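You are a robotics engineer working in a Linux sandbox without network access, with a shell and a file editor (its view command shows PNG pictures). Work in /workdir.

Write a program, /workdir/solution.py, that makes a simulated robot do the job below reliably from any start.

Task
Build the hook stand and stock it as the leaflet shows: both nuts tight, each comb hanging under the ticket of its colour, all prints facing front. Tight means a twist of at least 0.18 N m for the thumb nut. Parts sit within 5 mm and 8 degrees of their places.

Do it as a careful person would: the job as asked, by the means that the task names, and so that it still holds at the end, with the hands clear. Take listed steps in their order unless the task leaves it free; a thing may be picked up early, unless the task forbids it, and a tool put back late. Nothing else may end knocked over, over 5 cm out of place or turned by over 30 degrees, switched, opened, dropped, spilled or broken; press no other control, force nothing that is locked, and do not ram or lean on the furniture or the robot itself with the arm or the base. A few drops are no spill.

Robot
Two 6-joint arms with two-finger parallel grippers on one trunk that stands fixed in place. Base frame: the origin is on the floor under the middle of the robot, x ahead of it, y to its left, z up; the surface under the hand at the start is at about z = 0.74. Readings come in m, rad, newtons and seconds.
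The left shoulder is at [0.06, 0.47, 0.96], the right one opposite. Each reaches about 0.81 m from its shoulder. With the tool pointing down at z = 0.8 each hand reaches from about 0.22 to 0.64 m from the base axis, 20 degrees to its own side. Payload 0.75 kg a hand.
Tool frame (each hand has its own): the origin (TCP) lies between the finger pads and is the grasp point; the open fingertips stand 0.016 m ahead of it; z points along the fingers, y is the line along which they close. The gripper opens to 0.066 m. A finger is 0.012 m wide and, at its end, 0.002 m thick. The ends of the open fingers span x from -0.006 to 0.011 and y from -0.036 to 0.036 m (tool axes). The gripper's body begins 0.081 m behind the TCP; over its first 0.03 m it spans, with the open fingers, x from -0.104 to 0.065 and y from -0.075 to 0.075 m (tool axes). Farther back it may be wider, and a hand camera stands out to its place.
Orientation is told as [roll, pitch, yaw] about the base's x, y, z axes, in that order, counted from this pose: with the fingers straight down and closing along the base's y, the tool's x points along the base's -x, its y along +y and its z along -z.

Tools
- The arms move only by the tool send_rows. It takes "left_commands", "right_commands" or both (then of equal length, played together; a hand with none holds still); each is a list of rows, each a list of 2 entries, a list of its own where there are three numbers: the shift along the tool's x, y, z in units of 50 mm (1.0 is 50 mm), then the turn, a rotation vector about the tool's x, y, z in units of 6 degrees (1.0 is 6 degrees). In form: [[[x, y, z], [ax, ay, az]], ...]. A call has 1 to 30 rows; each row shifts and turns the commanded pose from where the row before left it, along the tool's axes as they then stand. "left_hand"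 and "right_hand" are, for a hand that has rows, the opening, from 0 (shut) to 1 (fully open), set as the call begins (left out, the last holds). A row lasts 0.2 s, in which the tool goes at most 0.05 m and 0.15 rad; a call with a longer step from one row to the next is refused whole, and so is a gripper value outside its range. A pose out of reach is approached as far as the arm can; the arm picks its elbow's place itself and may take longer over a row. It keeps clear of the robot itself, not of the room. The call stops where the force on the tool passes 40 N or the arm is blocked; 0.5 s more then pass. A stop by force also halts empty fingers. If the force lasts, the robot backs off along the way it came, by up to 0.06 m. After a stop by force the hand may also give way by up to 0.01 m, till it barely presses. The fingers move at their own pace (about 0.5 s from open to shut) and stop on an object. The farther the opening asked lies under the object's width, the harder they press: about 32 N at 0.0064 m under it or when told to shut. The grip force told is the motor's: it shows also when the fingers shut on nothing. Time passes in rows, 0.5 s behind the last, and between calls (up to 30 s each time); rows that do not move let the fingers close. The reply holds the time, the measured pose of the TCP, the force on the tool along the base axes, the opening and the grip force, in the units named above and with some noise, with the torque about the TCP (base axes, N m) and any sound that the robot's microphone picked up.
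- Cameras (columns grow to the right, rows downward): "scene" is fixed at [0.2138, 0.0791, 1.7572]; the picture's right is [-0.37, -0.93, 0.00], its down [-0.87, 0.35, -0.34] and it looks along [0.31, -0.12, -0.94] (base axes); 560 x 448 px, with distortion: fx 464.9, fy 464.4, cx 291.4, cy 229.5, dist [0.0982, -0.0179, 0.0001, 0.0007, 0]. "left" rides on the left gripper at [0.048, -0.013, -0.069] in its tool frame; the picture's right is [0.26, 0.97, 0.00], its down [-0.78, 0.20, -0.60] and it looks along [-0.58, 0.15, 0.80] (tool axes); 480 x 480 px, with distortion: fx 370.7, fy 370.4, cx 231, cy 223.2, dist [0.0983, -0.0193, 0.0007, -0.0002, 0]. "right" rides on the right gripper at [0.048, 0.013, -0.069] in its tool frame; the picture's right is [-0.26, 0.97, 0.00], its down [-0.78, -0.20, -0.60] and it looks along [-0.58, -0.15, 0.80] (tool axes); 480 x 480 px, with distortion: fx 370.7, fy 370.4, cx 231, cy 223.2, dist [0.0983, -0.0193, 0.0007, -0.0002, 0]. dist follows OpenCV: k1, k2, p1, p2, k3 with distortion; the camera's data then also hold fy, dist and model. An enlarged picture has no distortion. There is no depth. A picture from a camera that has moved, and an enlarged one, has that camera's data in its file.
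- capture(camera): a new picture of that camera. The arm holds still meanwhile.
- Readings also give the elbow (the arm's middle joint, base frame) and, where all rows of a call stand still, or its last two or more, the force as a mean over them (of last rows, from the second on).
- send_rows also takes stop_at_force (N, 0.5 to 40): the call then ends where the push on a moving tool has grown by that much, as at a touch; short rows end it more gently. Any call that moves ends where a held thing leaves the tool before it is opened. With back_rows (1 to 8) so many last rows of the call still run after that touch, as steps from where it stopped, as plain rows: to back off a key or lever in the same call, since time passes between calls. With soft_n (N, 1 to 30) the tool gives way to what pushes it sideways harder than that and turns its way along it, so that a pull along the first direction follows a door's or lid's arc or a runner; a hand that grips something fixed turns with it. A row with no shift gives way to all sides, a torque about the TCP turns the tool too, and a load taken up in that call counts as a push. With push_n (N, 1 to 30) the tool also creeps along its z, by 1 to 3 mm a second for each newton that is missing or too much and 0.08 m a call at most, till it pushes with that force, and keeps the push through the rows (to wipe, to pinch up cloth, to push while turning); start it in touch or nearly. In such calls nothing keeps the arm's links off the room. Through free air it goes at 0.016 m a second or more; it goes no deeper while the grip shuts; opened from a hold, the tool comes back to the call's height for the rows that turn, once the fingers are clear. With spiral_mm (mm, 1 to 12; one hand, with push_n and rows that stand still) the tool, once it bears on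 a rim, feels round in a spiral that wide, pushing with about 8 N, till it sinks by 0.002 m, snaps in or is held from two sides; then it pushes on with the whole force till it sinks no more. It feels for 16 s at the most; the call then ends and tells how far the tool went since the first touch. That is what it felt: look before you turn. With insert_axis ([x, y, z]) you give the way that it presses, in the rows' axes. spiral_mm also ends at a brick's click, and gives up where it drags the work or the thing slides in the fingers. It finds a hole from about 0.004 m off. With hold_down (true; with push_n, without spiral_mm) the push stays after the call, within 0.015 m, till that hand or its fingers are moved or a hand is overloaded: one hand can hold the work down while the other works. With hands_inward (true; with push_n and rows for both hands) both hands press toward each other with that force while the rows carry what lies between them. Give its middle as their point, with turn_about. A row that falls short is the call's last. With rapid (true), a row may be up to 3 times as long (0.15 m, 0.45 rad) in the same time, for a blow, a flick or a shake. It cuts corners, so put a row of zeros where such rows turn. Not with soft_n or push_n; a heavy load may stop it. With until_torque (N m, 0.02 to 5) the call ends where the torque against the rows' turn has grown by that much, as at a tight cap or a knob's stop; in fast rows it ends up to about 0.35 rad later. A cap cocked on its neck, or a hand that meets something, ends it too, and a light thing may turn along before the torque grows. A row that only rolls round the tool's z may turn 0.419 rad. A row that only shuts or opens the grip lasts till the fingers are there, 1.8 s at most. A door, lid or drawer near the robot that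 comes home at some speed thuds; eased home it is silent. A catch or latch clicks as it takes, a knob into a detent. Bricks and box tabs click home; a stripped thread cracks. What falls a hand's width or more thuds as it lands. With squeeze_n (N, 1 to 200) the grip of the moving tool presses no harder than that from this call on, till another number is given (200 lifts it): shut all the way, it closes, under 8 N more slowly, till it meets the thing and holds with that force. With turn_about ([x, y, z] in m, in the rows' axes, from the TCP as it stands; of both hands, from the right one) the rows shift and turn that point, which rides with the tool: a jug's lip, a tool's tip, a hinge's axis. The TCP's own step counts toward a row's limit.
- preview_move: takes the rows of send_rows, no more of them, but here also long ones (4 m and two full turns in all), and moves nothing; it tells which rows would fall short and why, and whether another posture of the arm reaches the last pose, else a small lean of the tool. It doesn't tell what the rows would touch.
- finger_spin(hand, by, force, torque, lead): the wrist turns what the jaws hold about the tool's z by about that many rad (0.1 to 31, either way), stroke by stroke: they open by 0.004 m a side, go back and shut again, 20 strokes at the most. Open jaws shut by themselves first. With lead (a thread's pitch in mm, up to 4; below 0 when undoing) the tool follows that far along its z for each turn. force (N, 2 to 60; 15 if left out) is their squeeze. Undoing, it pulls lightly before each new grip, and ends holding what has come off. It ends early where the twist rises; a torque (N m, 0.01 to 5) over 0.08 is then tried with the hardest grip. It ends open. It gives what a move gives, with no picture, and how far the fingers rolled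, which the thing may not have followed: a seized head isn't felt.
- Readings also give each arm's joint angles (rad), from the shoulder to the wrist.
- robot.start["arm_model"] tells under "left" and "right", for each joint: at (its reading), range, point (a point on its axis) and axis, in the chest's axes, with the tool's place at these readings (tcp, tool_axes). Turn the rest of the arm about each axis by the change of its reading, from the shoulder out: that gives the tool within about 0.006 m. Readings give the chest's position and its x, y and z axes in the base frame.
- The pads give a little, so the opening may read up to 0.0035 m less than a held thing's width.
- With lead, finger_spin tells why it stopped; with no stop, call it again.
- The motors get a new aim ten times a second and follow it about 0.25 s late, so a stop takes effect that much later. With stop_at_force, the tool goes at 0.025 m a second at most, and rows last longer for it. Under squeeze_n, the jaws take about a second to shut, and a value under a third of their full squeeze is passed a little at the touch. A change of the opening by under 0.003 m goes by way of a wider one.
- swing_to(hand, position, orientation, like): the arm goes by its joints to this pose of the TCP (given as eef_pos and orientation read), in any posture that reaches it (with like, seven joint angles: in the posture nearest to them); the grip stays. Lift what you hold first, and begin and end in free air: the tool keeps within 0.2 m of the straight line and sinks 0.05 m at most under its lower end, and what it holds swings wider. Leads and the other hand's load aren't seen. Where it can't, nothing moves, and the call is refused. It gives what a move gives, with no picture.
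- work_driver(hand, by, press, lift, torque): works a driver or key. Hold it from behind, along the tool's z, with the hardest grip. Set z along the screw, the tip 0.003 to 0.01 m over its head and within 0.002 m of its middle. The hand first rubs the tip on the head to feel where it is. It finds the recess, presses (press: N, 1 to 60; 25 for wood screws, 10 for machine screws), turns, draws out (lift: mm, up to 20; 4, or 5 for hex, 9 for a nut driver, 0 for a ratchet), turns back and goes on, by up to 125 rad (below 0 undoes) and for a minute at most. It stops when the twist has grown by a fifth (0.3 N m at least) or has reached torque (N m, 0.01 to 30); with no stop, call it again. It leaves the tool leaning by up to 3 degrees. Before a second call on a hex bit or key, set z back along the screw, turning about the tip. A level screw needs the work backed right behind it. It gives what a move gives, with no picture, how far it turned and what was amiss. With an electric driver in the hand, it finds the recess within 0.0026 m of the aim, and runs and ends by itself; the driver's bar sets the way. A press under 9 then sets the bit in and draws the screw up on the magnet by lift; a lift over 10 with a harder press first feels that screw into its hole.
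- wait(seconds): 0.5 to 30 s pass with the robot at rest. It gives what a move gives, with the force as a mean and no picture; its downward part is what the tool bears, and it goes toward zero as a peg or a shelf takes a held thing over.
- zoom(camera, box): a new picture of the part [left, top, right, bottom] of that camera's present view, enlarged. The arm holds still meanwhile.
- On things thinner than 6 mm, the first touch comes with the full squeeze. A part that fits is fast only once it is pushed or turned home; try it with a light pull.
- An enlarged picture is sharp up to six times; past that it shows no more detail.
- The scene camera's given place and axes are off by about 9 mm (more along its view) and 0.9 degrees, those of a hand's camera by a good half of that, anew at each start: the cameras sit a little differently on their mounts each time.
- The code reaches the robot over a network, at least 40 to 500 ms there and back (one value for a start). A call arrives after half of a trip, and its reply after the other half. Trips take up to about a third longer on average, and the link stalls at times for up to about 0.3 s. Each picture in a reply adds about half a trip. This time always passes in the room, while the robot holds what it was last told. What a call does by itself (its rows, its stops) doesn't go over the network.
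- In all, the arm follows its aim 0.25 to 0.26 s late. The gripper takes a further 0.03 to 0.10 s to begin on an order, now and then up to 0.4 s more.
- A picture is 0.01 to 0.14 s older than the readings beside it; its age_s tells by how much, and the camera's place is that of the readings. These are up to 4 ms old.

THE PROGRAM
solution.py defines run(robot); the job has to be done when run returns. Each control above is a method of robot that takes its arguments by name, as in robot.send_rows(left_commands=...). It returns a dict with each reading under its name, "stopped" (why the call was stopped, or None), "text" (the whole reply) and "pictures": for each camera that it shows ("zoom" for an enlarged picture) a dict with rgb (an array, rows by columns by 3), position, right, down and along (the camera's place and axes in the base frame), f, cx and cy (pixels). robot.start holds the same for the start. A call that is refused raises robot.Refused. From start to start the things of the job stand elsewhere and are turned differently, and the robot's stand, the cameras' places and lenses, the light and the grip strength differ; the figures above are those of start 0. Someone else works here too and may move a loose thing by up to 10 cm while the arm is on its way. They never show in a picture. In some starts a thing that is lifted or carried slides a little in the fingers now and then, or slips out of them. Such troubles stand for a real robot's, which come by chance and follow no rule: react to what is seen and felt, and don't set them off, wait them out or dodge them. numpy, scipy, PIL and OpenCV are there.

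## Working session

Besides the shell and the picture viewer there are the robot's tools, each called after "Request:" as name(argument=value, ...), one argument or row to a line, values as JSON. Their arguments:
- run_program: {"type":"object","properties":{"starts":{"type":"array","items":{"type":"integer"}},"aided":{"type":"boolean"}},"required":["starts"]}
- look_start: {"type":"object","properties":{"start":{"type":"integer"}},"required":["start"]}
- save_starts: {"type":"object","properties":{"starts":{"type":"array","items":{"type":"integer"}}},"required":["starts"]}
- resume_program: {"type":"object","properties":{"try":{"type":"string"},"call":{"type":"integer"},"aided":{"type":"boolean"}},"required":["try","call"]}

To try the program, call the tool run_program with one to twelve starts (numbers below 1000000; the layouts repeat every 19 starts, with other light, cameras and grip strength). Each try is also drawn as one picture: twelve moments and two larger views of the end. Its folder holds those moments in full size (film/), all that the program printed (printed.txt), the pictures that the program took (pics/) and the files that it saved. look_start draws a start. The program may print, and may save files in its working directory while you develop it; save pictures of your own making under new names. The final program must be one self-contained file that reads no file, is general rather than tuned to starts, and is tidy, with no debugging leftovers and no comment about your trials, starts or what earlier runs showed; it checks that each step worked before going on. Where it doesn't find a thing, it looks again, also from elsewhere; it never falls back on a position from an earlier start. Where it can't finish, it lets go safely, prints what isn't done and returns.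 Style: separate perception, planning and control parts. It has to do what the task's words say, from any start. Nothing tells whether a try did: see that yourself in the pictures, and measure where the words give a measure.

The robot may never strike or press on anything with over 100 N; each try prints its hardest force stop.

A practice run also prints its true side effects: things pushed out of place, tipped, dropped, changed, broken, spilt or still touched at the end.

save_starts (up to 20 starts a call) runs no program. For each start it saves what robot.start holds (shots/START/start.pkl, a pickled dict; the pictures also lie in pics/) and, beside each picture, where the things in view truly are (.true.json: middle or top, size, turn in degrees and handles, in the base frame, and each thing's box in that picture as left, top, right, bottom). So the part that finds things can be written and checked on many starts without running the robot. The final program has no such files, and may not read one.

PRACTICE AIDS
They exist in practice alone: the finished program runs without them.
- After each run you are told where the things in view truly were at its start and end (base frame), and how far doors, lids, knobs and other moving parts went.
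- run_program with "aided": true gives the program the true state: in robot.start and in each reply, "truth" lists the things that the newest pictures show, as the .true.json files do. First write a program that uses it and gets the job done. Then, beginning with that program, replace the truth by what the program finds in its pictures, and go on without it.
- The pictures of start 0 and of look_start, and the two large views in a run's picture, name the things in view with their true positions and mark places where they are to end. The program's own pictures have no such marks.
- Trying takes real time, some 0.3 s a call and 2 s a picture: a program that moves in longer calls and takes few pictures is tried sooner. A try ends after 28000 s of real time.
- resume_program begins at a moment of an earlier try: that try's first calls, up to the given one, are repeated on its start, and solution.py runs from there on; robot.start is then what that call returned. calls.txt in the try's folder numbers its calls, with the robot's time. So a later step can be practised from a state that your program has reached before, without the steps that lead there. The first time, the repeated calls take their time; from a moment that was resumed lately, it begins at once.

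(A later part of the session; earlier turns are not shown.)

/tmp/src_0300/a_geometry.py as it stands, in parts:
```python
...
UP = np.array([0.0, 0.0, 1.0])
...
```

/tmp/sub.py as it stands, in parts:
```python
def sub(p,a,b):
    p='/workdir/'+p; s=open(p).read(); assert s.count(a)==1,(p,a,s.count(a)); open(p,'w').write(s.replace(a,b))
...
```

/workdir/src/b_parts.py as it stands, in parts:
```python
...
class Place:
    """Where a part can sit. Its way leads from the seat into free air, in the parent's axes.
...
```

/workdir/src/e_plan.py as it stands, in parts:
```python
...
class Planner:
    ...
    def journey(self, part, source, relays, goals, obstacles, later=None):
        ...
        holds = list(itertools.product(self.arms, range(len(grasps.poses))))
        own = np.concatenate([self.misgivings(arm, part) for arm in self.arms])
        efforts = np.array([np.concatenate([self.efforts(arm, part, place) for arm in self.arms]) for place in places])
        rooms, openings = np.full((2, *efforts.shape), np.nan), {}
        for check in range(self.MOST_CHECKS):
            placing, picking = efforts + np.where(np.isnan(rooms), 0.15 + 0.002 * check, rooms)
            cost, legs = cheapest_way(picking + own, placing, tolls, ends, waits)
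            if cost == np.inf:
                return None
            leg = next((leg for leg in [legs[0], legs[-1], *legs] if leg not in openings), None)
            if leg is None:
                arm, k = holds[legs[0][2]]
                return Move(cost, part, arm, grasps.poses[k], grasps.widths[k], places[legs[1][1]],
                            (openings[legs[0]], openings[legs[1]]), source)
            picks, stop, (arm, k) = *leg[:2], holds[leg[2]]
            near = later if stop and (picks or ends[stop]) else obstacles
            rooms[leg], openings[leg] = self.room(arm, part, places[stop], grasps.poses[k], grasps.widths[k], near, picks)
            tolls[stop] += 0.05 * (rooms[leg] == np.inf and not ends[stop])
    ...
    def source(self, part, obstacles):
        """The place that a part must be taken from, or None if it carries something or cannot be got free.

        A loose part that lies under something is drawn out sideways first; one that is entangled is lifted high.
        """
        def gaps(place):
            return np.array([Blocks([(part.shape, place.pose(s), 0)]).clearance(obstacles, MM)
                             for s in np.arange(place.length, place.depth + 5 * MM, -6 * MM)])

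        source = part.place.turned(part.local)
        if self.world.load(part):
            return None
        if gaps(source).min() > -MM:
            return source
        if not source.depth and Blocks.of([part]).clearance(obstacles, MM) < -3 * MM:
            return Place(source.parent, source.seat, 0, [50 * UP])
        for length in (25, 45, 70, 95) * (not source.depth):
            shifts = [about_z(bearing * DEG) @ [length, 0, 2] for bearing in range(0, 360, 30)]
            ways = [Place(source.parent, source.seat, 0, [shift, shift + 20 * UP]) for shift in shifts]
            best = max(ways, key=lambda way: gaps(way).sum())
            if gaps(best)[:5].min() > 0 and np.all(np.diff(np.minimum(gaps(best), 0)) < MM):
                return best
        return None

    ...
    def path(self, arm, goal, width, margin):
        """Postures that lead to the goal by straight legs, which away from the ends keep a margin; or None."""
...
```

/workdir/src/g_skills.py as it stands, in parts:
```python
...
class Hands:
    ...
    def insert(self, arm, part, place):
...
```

```bash
cd /workdir; python3 - <<'E'
import sys; sys.path.insert(0,'dev')
from sub import *
sub('src/e_plan.py','''        A loose part that lies under something is drawn out sideways first; one that is entangled is lifted high.
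''','''        A loose part that lies under something is drawn out sideways first; one that is jammed is not forced.
''')
sub('src/e_plan.py','''            return Place(source.parent, source.seat, 0, [50 * UP])
''','''            return None
''')
E
sed -n '/def source/,/def route/p' src/e_plan.py; cat dev/hooks.py | head -150; cat exp/go.py; ./batch.sh 58
```

```text
    def source(self, part, obstacles):
        """The place that a part must be taken from, or None if it carries something or cannot be got free.

        A loose part that lies under something is drawn out sideways first; one that is jammed is not forced.
        """
        def gaps(place):
            return np.array([Blocks([(part.shape, place.pose(s), 0)]).clearance(obstacles, MM)
                             for s in np.arange(place.length, place.depth + 5 * MM, -6 * MM)])

        source = part.place.turned(part.local)
        if self.world.load(part):
            return None
        if gaps(source).min() > -MM:
            return source
        if not source.depth and Blocks.of([part]).clearance(obstacles, MM) < -3 * MM:
            return None
        for length in (25, 45, 70, 95) * (not source.depth):
            shifts = [about_z(bearing * DEG) @ [length, 0, 2] for bearing in range(0, 360, 30)]
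            ways = [Place(source.parent, source.seat, 0, [shift, shift + 20 * UP]) for shift in shifts]
            best = max(ways, key=lambda way: gaps(way).sum())
            if gaps(best)[:5].min() > 0 and np.all(np.diff(np.minimum(gaps(best), 0)) < MM):
                return best
        return None

    def route(self, part, targets):


# ---------------------------------------------------------------- development only
import pickle, time, io, os, traceback
np.set_printoptions(precision=1, suppress=True, linewidth=220)
U = np.array([1e3, 1e3, 1e3, 57.3, 57.3, 57.3])
DEV = dict(calls=0, looks=0, truth={}, t=0.0, t0=time.time(), job=None, save=True)


class _P(pickle.Pickler):
    def persistent_id(self, o):
        if isinstance(o, type) and globals().get(o.__name__) is o and o.__module__ == Frame.__module__: return ("class", o.__name__)
        if isinstance(o, Shape):
            for k, v in SHAPES.items():
                if v is o: return ("shape", k)
        if isinstance(o, Spy): return ("robot", 0)
        if o is DEV["job"].mishaps: return ("dict", 1)
        if isinstance(o, np.ndarray) and o.ndim == 3 and o.shape[0] > 300 and o.shape[1] > 300 and o.dtype == np.float32:
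            return ("image", DEV.setdefault("images", {}).get(id(o)))
        if o is DEV["job"].planner.grasp_sets: return ("dict", 0)


def dump(name, what):
    with open(name, "wb") as f: _P(f).dump(what)


def undump(name, robot=None):
    class _U(pickle.Unpickler):
        def persistent_load(self, p):
            k, v = p
            if k == "image" and name.startswith("/tmp/dry"): return None
            if k == "image":
                import glob
                files = sorted((f for f in glob.glob(os.path.dirname(name) + "/pics/*.png") if "/000_" not in f), key=lambda f: int(os.path.basename(f).split("_")[0]))
                first = min(int(m.split("_")[0]) for m in [os.path.basename(f) for f in files]) if files else 0
                calls = open(os.path.dirname(name) + "/calls.txt").read().splitlines() if os.path.exists(os.path.dirname(name) + "/calls.txt") else []
                import re
                log = open(os.path.dirname(name) + "/log.txt").read(); c0 = int(re.match(r"\[(\d+)", log).group(1))
                if c0 > 10 and any(l.split()[0] == str(c0) and l.split()[-1] in ("zoom", "capture") for l in calls): files = files[1:]
                f = v and int(v.split("_")[0]) < len(files) and files[int(v.split("_")[0])]
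                if not f or not os.path.exists(f): return None
                return cv2.GaussianBlur(cv2.imread(f)[..., ::-1].astype(np.float32), (0, 0), 0.8)
            return {"class": lambda: globals()[v], "shape": lambda: SHAPES[v], "robot": lambda: robot, "dict": dict}[k]()
    r = _U(open(name, "rb")).load()
    for a in (r[0] if isinstance(r, tuple) else r).arms:
        if "lead" in a.__dict__: del a.__dict__["lead"]; a.sense, a.lag_variance = np.zeros(6), 1e-4
    return r


class Spy:
    Refused = None
    def __init__(self, robot):
        self.robot, self.start, self.Refused = robot, robot.start, robot.Refused
        self.note(robot.start)
    def note(self, r):
        DEV["t"] = r.get("time_s", DEV["t"])
        if r.get("truth"):
            DEV["truth"] = r["truth"]; things = r["truth"]["things"] if isinstance(r["truth"], dict) else r["truth"]
            old = DEV.setdefault("old", [])
            for t in things:
                if "centre" not in t: continue
                same = [o for o in old if o["name"] == t["name"]]
                d = [np.linalg.norm(np.subtract(o["centre"], t["centre"])) for o in same]
                if d and min(d) < 0.0016: continue
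                if d and min(d) < 0.02: old.remove(same[int(np.argmin(d))])
                if DEV["calls"] > DEV.get("first", 0): say("  truth", t["name"], np.array(t["centre"]) * 1e3, t.get("yaw"), t.get("tilt"), f"moved {min(d) * 1e3:.0f}" if d else "")
                old.append(t)
    def __getattr__(self, name):
        def call(**kw):
            r = getattr(self.robot, name)(**kw)
            DEV["calls"] += 1; self.note(r)
            if r.get("pictures"):
                DEV["pics"] = DEV.get("pics", -1) + 1
                DEV["last_pic"] = f"{DEV['pics']:03d}_{next(iter(r['pictures']))}.png"
            if r.get("stopped") and "torque grew" not in r["stopped"]: say("STOPPED", name, r["stopped"])
            for line in r["text"].splitlines():
                if "sound" in line.lower() or "heard" in line.lower() or "microphone" in line.lower(): say("SOUND", line)
            if name in ("finger_spin",) or "push_n" in kw: say(name, {k: v for k, v in kw.items() if "commands" not in k}, "|".join(l for l in r["text"].splitlines() if not l.startswith(("left_", "right_", "chest", "time_s"))))
            return r
        return call


def say(*a):
    print(f"[{DEV['calls']} {DEV['t']:.0f}s {time.time() - DEV['t0']:.0f}r]", *a, flush=True)


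def wrap_(cls, name):
    def deco(f):
        old = getattr(cls, name)
        setattr(cls, name, lambda self, *a, **k: f(old, self, *a, **k))
    return deco


def brief(T): return np.r_[T[:3, 3] * 1e3, yaw_of(T) / DEG, tilt_of(T) / DEG]


@wrap_(Eyes, "take")
def _(old, self, arm, reply):
    v = old(self, arm, reply); v.name = DEV.get("last_pic"); DEV.setdefault("images", {})[id(v.image)] = v.name
    return v


@wrap_(Eyes, "measure")
def _(old, self, views, focus=(), scale=1.0):
    DEV["looks"] += 1; n = DEV["looks"]; t = time.process_time()
    if DEV["save"]: dump(f"look{n:03d}.pkl", (DEV["job"], views, focus, scale))
    frames = [a.hand for a in self.arms] + [p for p in dict.fromkeys([*focus, self.world.base]) if p.parent]
    before = [f.local for f in frames]
    fit = old(self, views, focus, scale); DEV["fit"] = fit
    moves = [f"{f.name} {twist_between(b, f.local) * U}" for f, b in zip(frames, before) if np.abs(b - f.local).max() > 2e-4]
    say(f" look{n} x{scale}", " ".join(f"{getattr(v, 'name', '')[:-4]}:{fit.support(view=v):.2f}/{fit.count(view=v)}" for v in views),
        "|", " ".join(f"{p.name}:{fit.seen[p]:.2f}/{fit.count(p)}" for p in focus), "|", "; ".join(moves), f"{time.process_time() - t:.1f}s")
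    return fit


@wrap_(Eyes, "search")
def _(old, self, views, part, *a):
    t = time.process_time(); DEV["looks"] += 1
    if DEV["save"]: dump(f"look{DEV['looks']:03d}.pkl", (DEV["job"], views, part, None))
    r = old(self, views, part, *a); say(f" search{DEV['looks']}", part.name, round(r, 2), r and brief(part.world), f"{time.process_time() - t:.1f}s"); return r


@wrap_(Hands, "carry")
def _(old, self, m):
    H, P = m.part.world @ m.grasp, m.place.pose() @ m.grasp
    say("CARRY", m.part.name, m.arm.side, f"cost {m.cost:.2f} width {m.width * 1e3:.0f} open {np.array(m.openings) * 1e3} from", brief(m.part.world), "to", brief(m.place.pose()),
        "depth", round(m.place.depth * 1e3), "z", H[:3, 2] * 10, P[:3, 2] * 10, "xz", H[2, 0].round(1), f"strain {m.arm.strain(H):.2f} {m.arm.strain(P):.2f}")
    old(self, m)
    say(" done; misfit", np.array(m.place.misfit(m.part)) * [1e3, 57.3], m.part.seated)


@wrap_(Arm, "step_to")
def _(old, self, T, point=PINCH, *a):
    r = old(self, T, point, *a); p = self.held; place = DEV.get("place")
    extra = f"s {place.progress(p) * 1e3:.1f} off {Hands.offsets(p, place).ravel() * 1e3}" if p and place and p.kind != "base" else ""
    say("   step err", (apply(self.hand.world, point) - apply(T, point)) * 1e3, f"{gap_between(T, self.hand.world)[1] / DEG:.1f}d", "lag", self.lag * 1e3, "F", np.array(self.reply[self.side + "_ft_force"]), extra)
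    return r


@wrap_(Arm, "roll")
def _(old, self, goal, *a, **k):
    j = self.joints[5]; r = old(self, goal, *a, **k); say(f"  roll {j:.2f} -> {self.joints[5]:.2f} of {goal:.2f}", k, r, self.reply[self.side + "_wrist_torque"][2]); return r


@wrap_(Arm, "set_width")
def _(old, self, w, **k):
    old(self, w, **k); say(f"  width {w * 1e3:.1f} -> {self.width * 1e3:.1f} force {self.reply[self.side + '_gripper_force']}")


for _n in ("insert", "set_down"):


def run(robot):
    job = begin(robot, STATE)
    patch(job)
    advance = Job.advance

    def stepping(self):
        if self.surveyed and not self.uncalibrated and not (self.move and self.move.arm.held):
            kind = next(self.open_places(), ['end'])[0]
            if kind == UNTIL and (kind != 'upright' or self.hands.near(self.world.base.world, self.planner.base_goal())): raise Halt()
        if time.time() > DEV.get('stop', 1e99): raise Halt()
        more = advance(self)
        checkpoint()
        return more
    Job.advance = stepping
    try:
        job.work()
        job.leave()
        verdict(job)
    except Halt:
        print('halted at', next(job.open_places(), ['end'])[0], 'call', DEV['calls'])
    except Exception as t:
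        print("FAILED", repr(t), [f"{f.name}:{f.lineno}" for f in traceback.extract_tb(t.__traceback__) if f.name not in ("_", "<lambda>")][-5:])
    print("real", round(time.time() - DEV["t0"]), "cpu", round(time.process_time()))
```

Request:
run_program(
  starts=[109,137,34,104],
  aided=true,
)

```text
start 109: the program ran to its end; ended at 2374 s after 1417 calls; force stops 2, the hardest at 40 N; side effects: none; picture: runs/044_start109/film.png
truly, at the start (base frame, m): hook stand base middle [0.518, 0.08, 0.762], turned 88.0 degrees; upright middle [0.605, 0.345, 0.829], turned -90.0 degrees; upright middle [0.605, 0.405, 0.829], turned -90.0 degrees; dotted back panel middle [0.47, 0.48, 0.812], turned 0.0 degrees; hook bar middle [0.292, 0.094, 0.751], turned 90.0 degrees; display hook middle [0.384, -0.133, 0.779], turned -90.0 degrees; green comb middle [0.597, -0.235, 0.801], turned -90.0 degrees; green ticket middle [0.415, 0.34, 0.766], turned -90.0 degrees; display hook middle [0.384, -0.185, 0.779], turned -90.0 degrees; pink comb middle [0.517, -0.155, 0.801], turned -90.0 degrees; pink ticket middle [0.495, 0.34, 0.766], turned -90.0 degrees; display hook middle [0.384, -0.237, 0.779], turned -90.0 degrees; orange comb middle [0.597, -0.155, 0.801], turned -90.0 degrees; orange ticket middle [0.415, 0.41, 0.766], turned -90.0 degrees; display hook middle [0.384, -0.289, 0.779], turned -90.0 degrees; purple comb middle [0.517, -0.235, 0.801], turned -90.0 degrees
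truly, at the end (base frame, m): hook stand base middle [0.395, 0.078, 0.762], turned -90.0 degrees; upright middle [0.437, 0.228, 0.837], turned -90.0 degrees; upright middle [0.437, -0.071, 0.837], turned -90.0 degrees; dotted back panel middle [0.434, 0.078, 0.82], turned -90.0 degrees; hook bar middle [0.437, 0.078, 0.9], turned 90.0 degrees; display hook middle [0.401, 0.043, 0.902], turned -90.0 degrees; green comb middle [0.384, 0.178, 0.854], turned -89.0 degrees; green ticket middle [0.435, 0.179, 0.933], turned -90.0 degrees; display hook middle [0.4, 0.179, 0.902], turned -90.0 degrees; pink comb middle [0.385, 0.111, 0.854], turned -90.0 degrees; pink ticket middle [0.435, 0.111, 0.933], turned -90.0 degrees; display hook middle [0.401, 0.111, 0.902], turned -90.0 degrees; orange comb middle [0.384, 0.042, 0.854], turned -90.0 degrees; orange ticket middle [0.436, 0.043, 0.933], turned -90.0 degrees; display hook middle [0.402, -0.025, 0.902], turned -90.0 degrees; purple comb middle [0.387, -0.025, 0.854], turned -91.0 degrees
[292 439s 433r] TROUBLE Moved('the base lies otherwise than thought') ['move_base:2796', 'slide:2376', 'grip:2363', 'approach:2352']
The stand is built and stocked.
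TRUE base [0.395, 0.078, 0.762] -90.0 upright: 42,150,97 y0 t0; 42,-149,97 y0 t0 | panel: 39,0,80 y0 t3 | bar: 42,0,160 y180 t0 | hook: 5,101,162 y0 t2; 6,33,162 y0 t2; 6,-35,162 y0 t2; 7,-103,162 y0 t2 | comb: g-11,100,114 y1 t2; p-10,33,114 y0 t2; o-11,-36,114 y0 t3; p-8,-103,114 y-1 t2 | ticket: g40,101,193 y0 t3; p40,33,193 y0 t4; o41,-35,193 y0 t4
real 2477 cpu 628

start 137: the program ran to its end; ended at 743 s after 461 calls; force stops 0; side effects: none; picture: runs/044_start137/film.png
truly, at the start (base frame, m): hook stand base middle [0.534, 0.041, 0.762], turned -87.0 degrees; upright middle [0.555, 0.295, 0.829], turned -90.0 degrees; upright middle [0.555, 0.355, 0.829], turned -90.0 degrees; dotted back panel middle [0.42, 0.43, 0.812], turned 0.0 degrees; hook bar middle [0.39, 0.047, 0.751], turned 89.0 degrees; display hook middle [0.334, -0.183, 0.779], turned -90.0 degrees; green comb middle [0.547, -0.285, 0.801], turned -90.0 degrees; green ticket middle [0.365, 0.29, 0.766], turned -90.0 degrees; display hook middle [0.334, -0.235, 0.779], turned -90.0 degrees; pink comb middle [0.467, -0.205, 0.801], turned -90.0 degrees; pink ticket middle [0.445, 0.29, 0.766], turned -90.0 degrees; display hook middle [0.334, -0.287, 0.779], turned -90.0 degrees; orange comb middle [0.547, -0.205, 0.801], turned -90.0 degrees; orange ticket middle [0.365, 0.36, 0.766], turned -90.0 degrees; display hook middle [0.334, -0.339, 0.779], turned -90.0 degrees; purple comb middle [0.467, -0.285, 0.801], turned -90.0 degrees
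truly, at the end (base frame, m): hook stand base middle [0.372, 0.023, 0.762], turned -90.0 degrees; upright middle [0.414, 0.173, 0.837], turned -90.0 degrees; upright middle [0.415, -0.127, 0.837], turned -90.0 degrees; dotted back panel middle [0.416, 0.023, 0.82], turned -90.0 degrees; hook bar middle [0.413, 0.024, 0.9], turned 90.0 degrees; display hook middle [0.334, -0.183, 0.779], turned -90.0 degrees; green comb middle [0.547, -0.285, 0.801], turned -90.0 degrees; green ticket middle [0.365, 0.29, 0.766], turned -90.0 degrees; display hook middle [0.334, -0.235, 0.779], turned -90.0 degrees; pink comb middle [0.467, -0.205, 0.801], turned -90.0 degrees; pink ticket middle [0.445, 0.29, 0.766], turned -90.0 degrees; display hook middle [0.334, -0.287, 0.779], turned -90.0 degrees; orange comb middle [0.547, -0.205, 0.801], turned -90.0 degrees; orange ticket middle [0.365, 0.36, 0.766], turned -90.0 degrees; display hook middle [0.334, -0.339, 0.779], turned -90.0 degrees; purple comb middle [0.467, -0.285, 0.801], turned -90.0 degrees
[438 696s 688r] TROUBLE Trouble('no nut can be brought to its place') ['work:2879', 'stepping:3168', 'advance:2858', 'fill:2826']
[456 737s 728r] TROUBLE Trouble('no nut can be brought to its place') ['work:2879', 'stepping:3168', 'advance:2858', 'fill:2826']
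[461 737s 740r] TROUBLE Trouble('no nut can be brought to its place') ['work:2879', 'stepping:3168', 'advance:2858', 'fill:2826']
halted at nut call 461
real 740 cpu 164

start 34: the program ran to its end; ended at 711 s after 360 calls; force stops 0; side effects: hooks nut on the floor; picture: runs/044_start34/film.png
truly, at the start (base frame, m): hook stand base middle [0.594, -0.056, 0.762], turned -85.0 degrees; upright middle [0.655, 0.195, 0.829], turned -90.0 degrees; upright middle [0.655, 0.255, 0.829], turned -90.0 degrees; dotted back panel middle [0.52, 0.33, 0.812], turned 0.0 degrees; hook bar middle [0.458, -0.063, 0.751], turned -91.0 degrees; display hook middle [0.434, -0.283, 0.779], turned -90.0 degrees; green comb middle [0.647, -0.385, 0.801], turned -90.0 degrees; green ticket middle [0.465, 0.19, 0.766], turned -90.0 degrees; display hook middle [0.434, -0.335, 0.779], turned -90.0 degrees; pink comb middle [0.567, -0.305, 0.801], turned -90.0 degrees; pink ticket middle [0.545, 0.19, 0.766], turned -90.0 degrees; display hook middle [0.434, -0.387, 0.779], turned -90.0 degrees; orange comb middle [0.647, -0.305, 0.801], turned -90.0 degrees; orange ticket middle [0.465, 0.26, 0.766], turned -90.0 degrees; display hook middle [0.421, -0.518, 0.754], turned 75.0 degrees; purple comb middle [0.567, -0.385, 0.801], turned -90.0 degrees
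truly, at the end (base frame, m): hook stand base middle [0.594, -0.056, 0.762], turned -85.0 degrees; upright middle [0.655, 0.195, 0.829], turned -90.0 degrees; upright middle [0.655, 0.255, 0.829], turned -90.0 degrees; dotted back panel middle [0.52, 0.33, 0.812], turned 0.0 degrees; hook bar middle [0.508, -0.508, 0.751], turned 0.0 degrees; display hook middle [0.434, -0.283, 0.779], turned -90.0 degrees; green comb middle [0.647, -0.385, 0.801], turned -90.0 degrees; green ticket middle [0.465, 0.19, 0.766], turned -90.0 degrees; display hook middle [0.434, -0.335, 0.779], turned -90.0 degrees; pink comb middle [0.567, -0.305, 0.801], turned -90.0 degrees; pink ticket middle [0.545, 0.19, 0.766], turned -90.0 degrees; display hook middle [0.434, -0.387, 0.779], turned -90.0 degrees; orange comb middle [0.647, -0.305, 0.801], turned -90.0 degrees; orange ticket middle [0.465, 0.26, 0.766], turned -90.0 degrees; display hook middle [0.334, -0.323, 0.754], turned 123.0 degrees; purple comb middle [0.567, -0.385, 0.801], turned -90.0 degrees
[51 129s 160r] SOUND heard: thud
[51 129s 160r] TROUBLE Trouble('the fingers did not close on the nut as they should') ['carry:2803', 'carry:2641', 'pick:2408', 'grip:2366']
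[105 239s 266r] TROUBLE Trouble('the right arm was stopped: stopped in row 1 (right hand): the held thing left the tool; the commanded pose is now the measured one') ['grip:2364', 'shut:2215', 'set_width:2211', 'send:2196']
[284 555s 585r] TROUBLE Trouble("the nut cannot be put out of the base's way") ['stepping:3168', 'advance:2856', 'move_base:2792', 'clearing:1740']
[322 633s 662r] TROUBLE Trouble("the nut cannot be put out of the base's way") ['stepping:3168', 'advance:2856', 'move_base:2792', 'clearing:1740']
[360 710s 740r] TROUBLE Trouble("the nut cannot be put out of the base's way") ['stepping:3168', 'advance:2856', 'move_base:2792', 'clearing:1740']
halted at upright call 360
real 740 cpu 270

start 104: the program ran to its end; ended at 844 s after 496 calls; force stops 0; side effects: hooks nut on the floor; picture: runs/044_start104/film.png
truly, at the start (base frame, m): hook stand base middle [0.474, 0.057, 0.762], turned -87.0 degrees; upright middle [0.555, 0.295, 0.829], turned -90.0 degrees; upright middle [0.555, 0.355, 0.829], turned -90.0 degrees; dotted back panel middle [0.42, 0.43, 0.812], turned 0.0 degrees; hook bar middle [0.338, 0.027, 0.751], turned -92.0 degrees; display hook middle [0.334, -0.183, 0.779], turned -90.0 degrees; green comb middle [0.547, -0.285, 0.801], turned -90.0 degrees; green ticket middle [0.365, 0.29, 0.766], turned -90.0 degrees; display hook middle [0.334, -0.235, 0.779], turned -90.0 degrees; pink comb middle [0.467, -0.205, 0.801], turned -90.0 degrees; pink ticket middle [0.445, 0.29, 0.766], turned -90.0 degrees; display hook middle [0.334, -0.287, 0.779], turned -90.0 degrees; orange comb middle [0.547, -0.205, 0.801], turned -90.0 degrees; orange ticket middle [0.365, 0.36, 0.766], turned -90.0 degrees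; display hook middle [0.334, -0.339, 0.779], turned -90.0 degrees; purple comb middle [0.467, -0.285, 0.801], turned -90.0 degrees
truly, at the end (base frame, m): hook stand base middle [0.391, 0.028, 0.762], turned -90.0 degrees; upright middle [0.434, 0.178, 0.837], turned -1.0 degrees; upright middle [0.433, -0.122, 0.837], turned -90.0 degrees; dotted back panel middle [0.437, 0.029, 0.82], turned -90.0 degrees; hook bar middle [0.433, 0.029, 0.9], turned -90.0 degrees; display hook middle [0.334, -0.183, 0.779], turned -90.0 degrees; green comb middle [0.547, -0.285, 0.801], turned -90.0 degrees; green ticket middle [0.365, 0.29, 0.766], turned -90.0 degrees; display hook middle [0.334, -0.235, 0.779], turned -90.0 degrees; pink comb middle [0.467, -0.205, 0.801], turned -90.0 degrees; pink ticket middle [0.445, 0.29, 0.766], turned -90.0 degrees; display hook middle [0.334, -0.287, 0.779], turned -90.0 degrees; orange comb middle [0.547, -0.205, 0.801], turned -90.0 degrees; orange ticket middle [0.365, 0.36, 0.766], turned -90.0 degrees; display hook middle [0.334, -0.339, 0.779], turned -90.0 degrees; purple comb middle [0.467, -0.285, 0.801], turned -90.0 degrees
[78 140s 167r] TROUBLE Missing('the base is not where it should be') ['move_base:2796', 'slide:2376', 'grip:2363', 'approach:2349']
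[415 686s 689r] TROUBLE Trouble('no nut can be brought to its place') ['work:2879', 'stepping:3168', 'advance:2858', 'fill:2826']
[456 766s 760r] TROUBLE Trouble('no nut can be brought to its place') ['work:2879', 'stepping:3168', 'advance:2858', 'fill:2826']
[496 843s 828r] TROUBLE Trouble('no nut can be brought to its place') ['work:2879', 'stepping:3168', 'advance:2858', 'fill:2826']
halted at nut call 496
real 828 cpu 199
```

```bash
cd /workdir; cat dev/ctx.sh; dev/ctx.sh 044_start34 0 110 260 | grep -v "step err" | head -90
```

```text
#!/bin/bash
# ctx.sh RUN FROM TO  (call numbers)
awk -v a=$2 -v b=$3 '{n=substr($1,2)+0; if (n>=a && n<=b) print}' /workdir/runs/$1/log.txt | sed -E 's/ [0-9]+s [0-9]+r\]/]/; s/  +/ /g; s/\[ /[/g; s/ \]/]/g' | grep -v "CHECKPOINT\| path \| route " | cut -c1-${4:-200}
[6] absent hook
[6] search1 base 0.93 [589.1 -48.1 740. 5. 0.1] 8.7s
[6] search2 bar 0.88 [452.8 -56.3 740.1 -0.5 0.] 3.8s
[8] search3 nut 0.79 [400.7 -13.4 740. 131.9 0.] 1.3s
[9] search4 nut 0.78 [377.6 -145.8 740. 102.3 0.] 0.5s
[12] search5 hook 0.82 [445.2 -486.5 753.9 53. 89.] 10.5s
[20] look6 x1.0 010_left:0.81/726 | | left hand [-2.3 4. 2.3 2.5 -2.3 -0.]; base [-1.3 -0.2 0.2 0.1 -0.1 -0.] 0.7s
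[20] look7 x1.0 011_left:0.79/652 | | left hand [-2.3 -1.2 -1.7 -0.2 -0.3 0.2]; base [0.9 -0.3 -0. -0. 0. -0.] 0.5s
[20] look8 x1.0 012_left:0.83/606 | | left hand [-1.3 0.7 0.9 0. -0.1 -0.]; base [-0. -0.4 0.1 0. 0.1 0.] 0.6s
[20] look9 x1.0 013_left:0.83/563 | | left hand [-0.3 -0.7 -0.6 0.1 -0. 0.1]; base [0.9 0.4 -0. -0.1 0. 0.3] 0.4s
[30] look10 x1.0 014_right:0.84/955 | | right hand [11.9 15.5 3.6 -1.6 -4.3 3.2]; base [-1.7 0. 0. 0. -0.1 -0.5] 1.0s
[30] look11 x1.0 015_right:0.78/922 | | right hand [-6.2 -1.3 -5.5 -1.3 0.2 0.1]; base [0.7 0.7 0. -0. 0. 0.1] 1.0s
[30] look12 x1.0 016_right:0.85/699 | | right hand [-3.5 1.3 2.3 1.2 -0.2 0.1]; base [-0.5 -0.2 0. 0. 0. 0.2] 0.6s
[30] look13 x1.0 017_right:0.79/750 | | right hand [-2.6 4.4 0.7 0.6 -0. 0.1]; base [0.3 -0. -0.1 0. -0. 0.2] 0.4s
[32] search14 base 0.95 [589.2 -48. 740. 5. 0.] 1.2s
[39] CARRY nut right cost 4.06 width 28 open [45.5 45.5] from [377.6 -145.8 740. 102.3 0.] to [330.1 -273.4 740. 90.3 0.] depth 0 z [-0. 0. -10.] [-0. 0. -10.] xz 0.0 strain 0.00 0.03
[42] look15 x1.0 026_right:0.74/47 027_zoom:0.66/35 | nut:0.74/47 | right hand [-1.5 0.2 -3.3 -0. 0.2 -0.]; nut [5.2 -1.3 0.1 0. -0. 3.]; base [0.4 0. 0. -0. -0. 0.1] 0.2s
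[47] look16 x1.0 028_right:0.72/61 029_zoom:0.66/48 | nut:0.72/61 | right hand [-0.1 -0. -0.8 -0. 0.2 -0.]; nut [0.5 0. 0. 0. -0. 0.1] 0.2s
[51] SOUND heard: thud
[51] width 0.0 -> 0.0 force 25.6
[51] TROUBLE Trouble('the fingers did not close on the nut as they should') ['carry:2803', 'carry:2641', 'pick:2408', 'grip:2366']
Mishap: the fingers did not close on the nut as they should.
[52] width 45.5 -> 45.9 force 0.1
[54] search17 base 0.94 [589.1 -48.1 740. 5. 0.] 1.3s
[61] absent nut
[62] search18 base 0.93 [589.1 -48.1 739.9 5. 0.1] 6.4s
[62] search19 nut 0.0 0.0 0.0s
[64] look20 x1.0 038_right:0.78/329 | | right hand [-1.2 -0.8 -2. -0.2 0.3 0.] 0.4s
[64] search21 nut 0.0 0.0 0.2s
[66] look22 x1.0 039_right:0.77/473 | | right hand [0.4 0.2 -0.1 0. -0.2 0.1] 0.5s
[66] search23 nut 0.0 0.0 0.3s
[68] look24 x1.0 040_right:0.86/611 | | right hand [0.6 -0.2 -0.9 0. -0.1 -0.1]; base [-0.9 -0.9 -0. 0. -0. -0.1] 0.5s
[68] search25 nut 0.0 0.0 0.5s
[70] look26 x1.0 041_right:0.81/686 | | right hand [0.2 0.2 0.3 0.1 -0.2 0.1]; base [0.5 0.1 -0.1 0. 0. 0.1] 0.7s
[70] search27 nut 0.0 0.0 0.3s
[72] look28 x1.0 042_left:0.81/242 | | left hand [0.7 1. -0.8 -0.1 0.1 -0.1]; base [-0.2 -0.4 0.1 0. 0. 0.2] 0.2s
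[72] search29 nut 0.0 0.0 0.2s
[74] look30 x1.0 043_right:0.86/314 | | right hand [-0.8 1.6 -1.6 0.1 0.3 0.1]; base [0.6 -1. 0.1 -0. 0. 0.1] 0.3s
[74] search31 nut 0.0 0.0 0.2s
[76] look32 x1.0 044_left:0.88/295 | | left hand [-0.4 -0.4 1.8 0. 0.2 0.1]; base [-0.3 2. -0.1 0.1 -0. -0.3] 0.4s
[76] search33 nut 0.0 0.0 0.2s
[78] look34 x1.0 045_right:0.86/287 | | right hand [0.8 2.8 1.9 0.3 0.1 -0.1]; base [0. -0.7 0. 0. -0. -0.] 0.4s
[78] search35 nut 0.0 0.0 0.2s
[80] look36 x1.0 046_left:0.85/459 | | left hand [-0.9 1.5 -0.9 -0.2 -0.1 0.]; base [0. 0.1 0. 0. -0. -0.] 0.4s
[80] search37 nut 0.0 0.0 0.2s
[82] look38 x1.0 047_left:0.78/644 | | left hand [0.1 1.6 -0.4 -0.1 0.1 -0.]; base [0.8 0.5 -0.2 -0.2 0. 0.2] 0.5s
[82] search39 nut 0.0 0.0 0.2s
[85] look40 x1.0 048_left:0.83/354 | | left hand [-0.7 1.3 -0.3 -0.1 0. -0.] 0.4s
[85] search41 nut 0.0 0.0 0.2s
[88] look42 x1.0 049_left:0.75/455 | | left hand [0.5 0.4 -0.1 -0.1 0. 0.] 0.6s
[88] search43 nut 0.0 0.0 0.2s
[93] CARRY nut right cost 5.10 width 28 open [45.5 45.5] from [400.7 -13.4 740. 131.9 0.] to [330.1 -273.4 740. -89.7 0.] depth 0 z [1.3 1.2 -9.8] [-1.7 -0. -9.8] xz -0.2 strain 0.07 0.17
[96] look44 x1.0 053_right:0.80/552 054_zoom:0.80/203 | nut:0.80/53 | right hand [2.4 1.8 -1.3 0.2 -0. -0.1]; nut [0.6 0.4 0.1 -0. 0. 0.9]; base [-1.2 0.3 0.1 0. -0.2 -0.2] 0.6s
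[101] look45 x1.0 055_right:0.78/471 056_zoom:0.79/199 | nut:0.78/61 | right hand [1.8 0.5 0.2 0.1 0.2 0.2]; nut [1.4 0. 0.2 -0. 0. -1.7]; base [0.1 0.1 -0. -0. -0.2 0.] 0.5s
[105] STOPPED send_rows stopped in row 1 (right hand): the held thing left the tool; the commanded pose is now the measured one
[105] TROUBLE Trouble('the right arm was stopped: stopped in row 1 (right hand): the held thing left the tool; the commanded pose is now the measured one') ['grip:2364', 'shut:2215', 'set_width:2211', 'send:2196']
Mishap: the right arm was stopped: stopped in row 1 (right hand): the held thing left the tool; the commanded pose is now the measured one.
[106] width 45.5 -> 45.5 force 0.1
[108] search46 base 0.94 [589.2 -48. 740. 5. 0.] 1.4s
Mishap: the nut cannot be put out of the base's way.
Mishap: the nut cannot be put out of the base's way.
Mishap: the nut cannot be put out of the base's way.
halted at upright call 360
real 740 cpu 270
```

```bash
cd /workdir; cat src/d_eyes.py
```

```text
# ======================================================================================
# Perception: keeping the world up to date with the robot's cameras
# ======================================================================================

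class Eyes:
    """Takes pictures and measures from them where the kit, its parts and the hands are."""
    SEEN, SURE, CERTAIN, FIELD = 0.4, 0.55, 0.7, 0.13

    def __init__(self, robot, world, arms):
        self.robot, self.world, self.arms = robot, world, arms
        pictures = robot.start["pictures"]
        self.scene_camera = Frame("scene camera", camera_pose(pictures["scene"]))
        self.lenses = {arm: View(pictures[arm.side], arm.camera) for arm in arms}
        self.lenses[None] = View(pictures["scene"], self.scene_camera)

    def scenery(self):
        return self.world.things() + [frame for arm in self.arms for frame in arm.body]

    def take(self, arm, reply):
        picture = next(iter(reply["pictures"].values()))
        if arm:
            arm.read_picture(picture)
        return View(picture, self.lenses[arm].camera)

    def capture(self, arm=None):
        """A whole picture of a hand's camera, or of the scene camera."""
        return self.take(arm, self.robot.capture(camera=arm.side if arm else "scene"))

    def box(self, arm, point, field):
        """The part of a camera's picture that shows a field of this width round a point."""
        lens = self.lenses[arm]
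        depth = max(apply(inv(lens.camera.world), point)[2], 0.02)
        half = np.clip(field / depth * lens.focal[0] / lens.size[1], 1 / 6, 1) * lens.size / 2
        middle = np.clip(lens.project(point), half, lens.size - half)
        return np.concatenate([middle - half, middle + half])

    def zooms(self, arm, points, field):
        """Enlarged pictures that together show those of the points which the camera can see."""
        views = []
        for point in points:
            if self.lenses[arm].shows(point) and not any(view.shows(point, 60) for view in views):
                box = np.round(self.box(arm, point, field)).astype(int).tolist()
                views.append(self.take(arm, self.robot.zoom(camera=arm.side if arm else "scene", box=box)))
        return views

    def foreseen(self, arm, points):
        """Views, without pictures, like those that enlarging these points would give."""
        lens, views = self.lenses[arm], []
        for point in points:
            if lens.shows(point) and not any(view.shows(point, 60) for view in views):
                box, view = self.box(arm, point, self.FIELD), copy.copy(lens)
                times = lens.size[0] / (box[2] - box[0])
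                view.focal, view.centre = lens.focal * times, (lens.centre - box[:2]) * times
                view.field = lens.flats(box.reshape(2, 2))
                views.append(view)
        return views

    def doubt_of(self, part, scale=1.0):
        """How far a part may be from where it was last known: in the fingers, in a place, or lying loose."""
        spin = np.array([0, 0, 15 * (part.kind == "nut")])
        if part.place is None:
            turn = spin + (1.2, 2.0 * scale, 1.2)
            return doubt(np.multiply((1.5, 0.5, 1.5), scale), turn, inv(part.local) @ pose(PINCH))
        if part.place.depth:
            sway = np.array([0.8, 0.8, 0]) * (part.kind == "bar")
            return doubt((sway + 0.7) * scale, spin + 1.5 * scale, pose(part.tips.mean(0)))
        level = inv(part.world) @ pose(apply(part.world, part.shape.balance))
        shift = 2.5 * scale
        turn = spin[2] or shift * MM / part.shape.radius / DEG
        if tilt_of(part.world) < 3 * DEG:
            return doubt((shift, shift, 0.2), (0.1, 0.1, turn), level)
        return doubt((shift, shift, 2.5), (5, 5, 1.5 * turn), level)

    def measure(self, views, focus=(), scale=1.0):
        """Fits the hands that took these views and the parts in focus to all that stands firm."""
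        world = self.world
        arms = [arm for arm in self.arms if any(view.camera is arm.camera for view in views)]
        firm = [part for part in world.known() if part.place and (part.place.depth or part is world.base)]
        firm = [part for part in firm if any(Fit.in_sight(view, part) for view in views)]
        loose = [part for part in focus if part not in firm or scale > 1]
        free = {part: self.doubt_of(part, 0.4 if part is world.base else 1.0) for part in firm}
        free.update({arm.hand: arm.calibration.uncertainty(arm.joints) for arm in arms})
        free.update({part: self.doubt_of(part, scale) for part in loose})
        if not free:
            raise Trouble("nothing known is in sight")
        order = [world.base] * (world.base in firm and world.base not in loose) + [arm.hand for arm in arms]
        order += [part for part in focus[::-1] if part in free and part not in order]
        before = {frame: frame.local for frame in free}
        fit = fit_in_turn(views, world.mats + list(dict.fromkeys(firm + loose)), self.scenery(), free, order)
        fit.seen = {part: fit.support(part) for part in {*focus, *firm}}
        for arm in arms:
            self.learn(arm, fit, [view for view in views if view.camera is arm.camera])
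        for part in fit.seen:
            if not (part in focus or part is world.base) or not self.convinces(part, fit.seen[part]):
                part.local = before[part]
            world.settle(part)
        return fit

    def convinces(self, part, support):
        """A part that is felt between the fingers need not be seen as well as others."""
        return support >= (self.SEEN if part.place else 0.25)

    def learn(self, arm, fit, views):
        support = max(fit.support(view=view) for view in views)
        if support > 0.3:
            sure = fit.spread(arm.hand, self.world.table, np.zeros(3)) < Calibration.NOISE * 1.5
            arm.calibration.learn(arm.joints, arm.hand.world, support > 0.45 and sure.all())
        arm.place_frames()

    def sight(self, views, part, carrier=None, or_at=None):
        """Measures a part, and what is to carry it; tells whether the part was seen.

        If it does not quite fit where it should be, it is sought more widely, and round another pose as well.
        """
        starts = [part.local] + ([] if or_at is None else [inv(part.parent.world) @ or_at])
        fit = self.measure(views, [part] + [carrier] * (carrier is not None))
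        stand = [other for other in fit.seen if other is not part and self.world.base in other.chain()]
        for group, least in ((stand, 0.3), ([carrier] * (carrier is not None), 0.2)):
            counts = [fit.count(other) for other in group]
            if sum(counts) > 100 and np.average([fit.seen[other] for other in group], weights=counts) < least:
                raise Missing(self.world.base if group is stand else carrier)
        best, local = fit.seen[part], part.local
        for part.local in starts:
            if best < self.SURE and (support := self.measure(views, [part], 3.5).seen[part]) > best + 0.06:
                best, local = support, part.local
        part.local = local
        return self.convinces(part, best)

    def follow_base(self, least):
        """Looks for the base, with all that it carries, round its last place; tells whether it was seen so well."""
        world, base, last = self.world, self.world.base, self.world.base.world
        views = self.zooms(None, [last[:3, 3]], 0.56)
        if self.search(views, base, last) > least:
            return True
        world.lay(base, last)
        return False

    def calibrate(self, arm, looks):
        """Finds the camera's place on the hand from the open fingers, then the arm's errors from each look."""
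        views = [view for view, _ in looks]
        fit = Fit(views, arm.fingers, arm.fingers, {arm.camera: doubt(3.3, 0.4)}).solve()
        now, supports = arm.joints, []
        for view, arm.joints in looks:
            arm.place_frames()
            supports.append(self.measure([view]).support(view=view))
        arm.joints = now
        arm.place_frames()
        return fit.support() > 0.3 and np.median(supports) > 0.45

    def kit_guesses(self, view):
        """The likeliest poses of the kit, by the look of its two grey mats on the wooden table."""
        def warmth(colours):
            return np.float32(tones(colours).imag + 0.35 * np.log(colours.mean(-1) + 12))

        def grid(xs, ys):
            return np.stack(np.meshgrid(np.arange(*xs, 5 * MM), np.arange(*ys, 5 * MM), 0.0), -1)[:, :, 0]

        table, found = self.world.table, []
        ground, around = grid((0, 1.1), (-0.9, 0.9)) + UP * TABLE_HEIGHT, grid((-0.17, 0.27), (-0.5, 0.5))
        seen = warmth(view.sample(view.project(ground)))
        for yaw in range(-12, 13, 3):
            table.local = pose((0.42, 0, TABLE_HEIGHT), about_z(yaw * DEG))
            x, y, _ = np.moveaxis(around @ about_z(yaw * DEG) / MM, -1, 0)
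            near = np.min([np.max([MAT_X[0] - x, x - MAT_X[1], low - y, y - high], 0) for low, high in MATS_Y], 0) < 35
            rays = apply(inv(view.camera.world), around[near] + table.local[:3, 3])
            expected = warmth(Caster(view.camera.world, self.world.things()).cast(rays[:, :2] / rays[:, 2:])[1])
            pattern = np.zeros(near.shape, np.float32)
            pattern[near] = expected - expected.mean()
            scores = cv2.matchTemplate(seen, pattern, cv2.TM_CCORR)
            for row, column in np.argwhere(scores == cv2.dilate(scores, np.ones((9, 9)))):
                found.append((scores[row, column], pose(ground[row, column] - around[0, 0], about_z(yaw * DEG))))
        return distinct(found, 5, 0.03, 5 * DEG)

    def find_kit(self):
        """Finds the mats with what stands on them, and sets the scene camera right by them."""
        view, world, camera = self.capture(), self.world, self.scene_camera.local
        for kind in KINDS:
            for part, place in zip(world.of_kind(kind), world.holders(kind)):
                world.put(part, place)
        subjects, results = world.things()[1:], []
        free = {world.table: doubt((8, 8, 0.01), (0.01, 0.01, 1.5)), self.scene_camera: doubt((6, 6, 9), 0.7)}
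        for world.table.local in self.kit_guesses(view):
            fit = Fit([view], subjects, self.scenery(), free).solve()
            results.append((fit.support(), fit.state()))
            self.scene_camera.local = camera
        support, state = max(results, key=lambda result: result[0])
        if support < self.SEEN:
            raise Trouble("the kit's mats were not found")
        fit.restore(state)
        views = self.overview()
        Fit(views, subjects, self.scenery(), {self.scene_camera: doubt(4, 0.3)}).solve()
        return views

    def overview(self):
        """Enlarged pictures of the whole work place."""
        spots = apply(self.world.table.world, np.array([(40, 330, 20), (40, -10, 0), (30, -340, 20)]) * MM)
        return [view for spot in spots for view in self.zooms(None, [spot], 0.52)]

    def colour_shares(self, views, part, colours):
        """For each colour, how many pixels of the part's place show it, and how many pixels that place has."""
        pixels = []
        for view in views:
            rows, columns = np.nonzero(cv2.erode(silhouette(view, [(part.shape, part.world)]), np.ones((3, 3))))
            spots = np.column_stack([columns, rows])[::1 + len(rows) // 300]
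            if len(spots):
                (own, paint), (scene, _) = (Caster(view.camera.world, things).cast(view.flats(spots))
                                            for things in ([part], self.scenery()))
                spots = spots[(own < 8) & (own < scene + MM) & (likeness(paint, part.shape.colour) > 0)]
                pixels.append(view.image[spots[:, 1], spots[:, 0]] * colour_gain(view, self.scenery()))
        pixels = np.vstack([np.zeros((0, 3)), *pixels])
        return np.array([(likeness(pixels, colour) > 0).sum() for colour in colours]), len(pixels)

    def colours_place(self, views, part):
        """Whether a part's colour fills its place in a holder, though shade may hide its edges."""
        (count,), total = self.colour_shares(views, part, [part.shape.colour])
        return bool(part.place.depth and part.colour) and count > 0.5 * total > 10

    def check_holders(self, views):
        """Sorts out which colour stands in which holder, and which holders are empty."""
        world = self.world
        for kind in ("comb", "ticket"):
            parts = world.of_kind(kind)
            places = [part.place for part in parts]
            counts = [self.colour_shares(views, part, COLOURS.values()) for part in parts]
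            shares = np.array([count / (total + 10) for count, total in counts])
            order = max(itertools.permutations(range(len(parts))), key=lambda row: shares[row, range(len(row))].sum())
            for part, index in zip(parts, order):
                world.put(part, places[index])
        for part in world.known():
            if self.absent(views, part):
                world.lose(part)

    def absent(self, views, part):
        """Whether these views should show a part at its place and do not."""
        fit = Fit(views, [part], self.scenery(), {part: self.doubt_of(part)}).solve()
        absent = fit.count() > 10 and fit.support() < self.SEEN
        if absent or part.place.depth:
            fit.restore(fit.priors)
        return absent

    def close_up(self, part):
        """Enlarged pictures of the scene camera that show a part."""
        return self.zooms(None, [apply(part.world, part.shape.middle)], max(3.5 * part.shape.radius, self.FIELD))

    def search(self, views, part, like=None):
        """Looks for a part wherever it may sit or lie in these views, or only turned like a given pose.

        Tells how well the best find fits them.
        """
        world, found = self.world, [(0.0, None, None)]
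        world.lose(part)
        maps = [self.evidence(view, part) for view in views]

        def candidates():
            yield [place.rest or place for place in world.vacancies(part.kind)]
            for lies in [part.lies[:1]] if part is world.base else [part.lies[:1], part.lies[1:]]:
                poses = [T for view, evidence in zip(views, maps)
                         for T in sightings(view, evidence, part.shape, lies, world.ground)]
                poses = poses if like is None else [T for T in [like, *poses] if gap_between(like, T)[1] < 90 * DEG]
                yield [world.spot(T) for T in poses]

        for places in candidates():
            for place in places:
                world.put(part, place)
                if all((earlier.misfit(part) > np.array([5 * MM, 9 * DEG])).any() for _, earlier, _ in found[1:]):
                    found.append((self.likelihood(views, part), place, part.world))
            world.lose(part)
            if part.kind != "hook" and max(entry[0] for entry in found) > self.CERTAIN:
                break
        score, place, T = max(found, key=lambda entry: entry[0])
        if score:
            world.put(part, place if place.depth else world.spot(T), T)
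        return score

    def likelihood(self, views, part):
        """Fits a part to the views near its place; tells from 0 to 1 how well its edges and its colour show there."""
        fit = Fit(views, [part], self.scenery(), {part: self.doubt_of(part, 2.0)}).solve()
        if fit.support() < self.SEEN:
            return 0.0
        (count,), total = self.colour_shares(views, part, [part.shape.colour])
        return fit.support() * min(1, fit.count() / 30) * min(1, 0.5 + count / total) if count > 0.2 * total else 0.0

    def locate(self, views, part):
        """Searches these views of the scene camera; for a small part, enlargements of what could be that part."""
        if part.shape.radius < 0.1:
            self.world.lose(part)
            found = [[view.on_level(blob, TABLE_HEIGHT + 10 * MM)
                      for blob in blobs(view, self.evidence(view, part), part.shape)] for view in views]
            spots = [spot for group in itertools.zip_longest(*found) for spot in group if spot is not None]
            views = self.zooms(None, spots[:5], max(3.5 * part.shape.radius, self.FIELD))
        return self.search(views, part)

    def evidence(self, view, part):
        """Where the picture has the part's colour on the table without a known thing to account for it."""
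        world = self.world
        evidence = likeness(view.image * colour_gain(view, self.scenery()), part.shape.colour)
        known = [thing for thing in self.scenery() if thing is not world.table and thing not in world.mats]
        alike = [thing for thing in known if likeness(thing.shape.colour, part.shape.colour) > 0]
        hidden = silhouette(view, [(thing.shape, thing.world) for thing in known]) > 0
        evidence[hidden] = np.maximum(evidence[hidden], -0.15)
        evidence[cv2.dilate(silhouette(view, [(thing.shape, thing.world) for thing in alike]), np.ones((5, 5))) > 0] = -0.3
        pixels = np.stack(np.meshgrid(*map(np.arange, view.size)), -1)
        x, y, _ = np.moveaxis(apply(inv(world.table.world), view.on_level(pixels, TABLE_HEIGHT + 10 * MM)) / MM, -1, 0)
        evidence[(x < TABLE_FRONT - 10) | (x > 265) | (y < TABLE_END - 5) | (y > 530)] = -0.3
        return np.float32(evidence)
```

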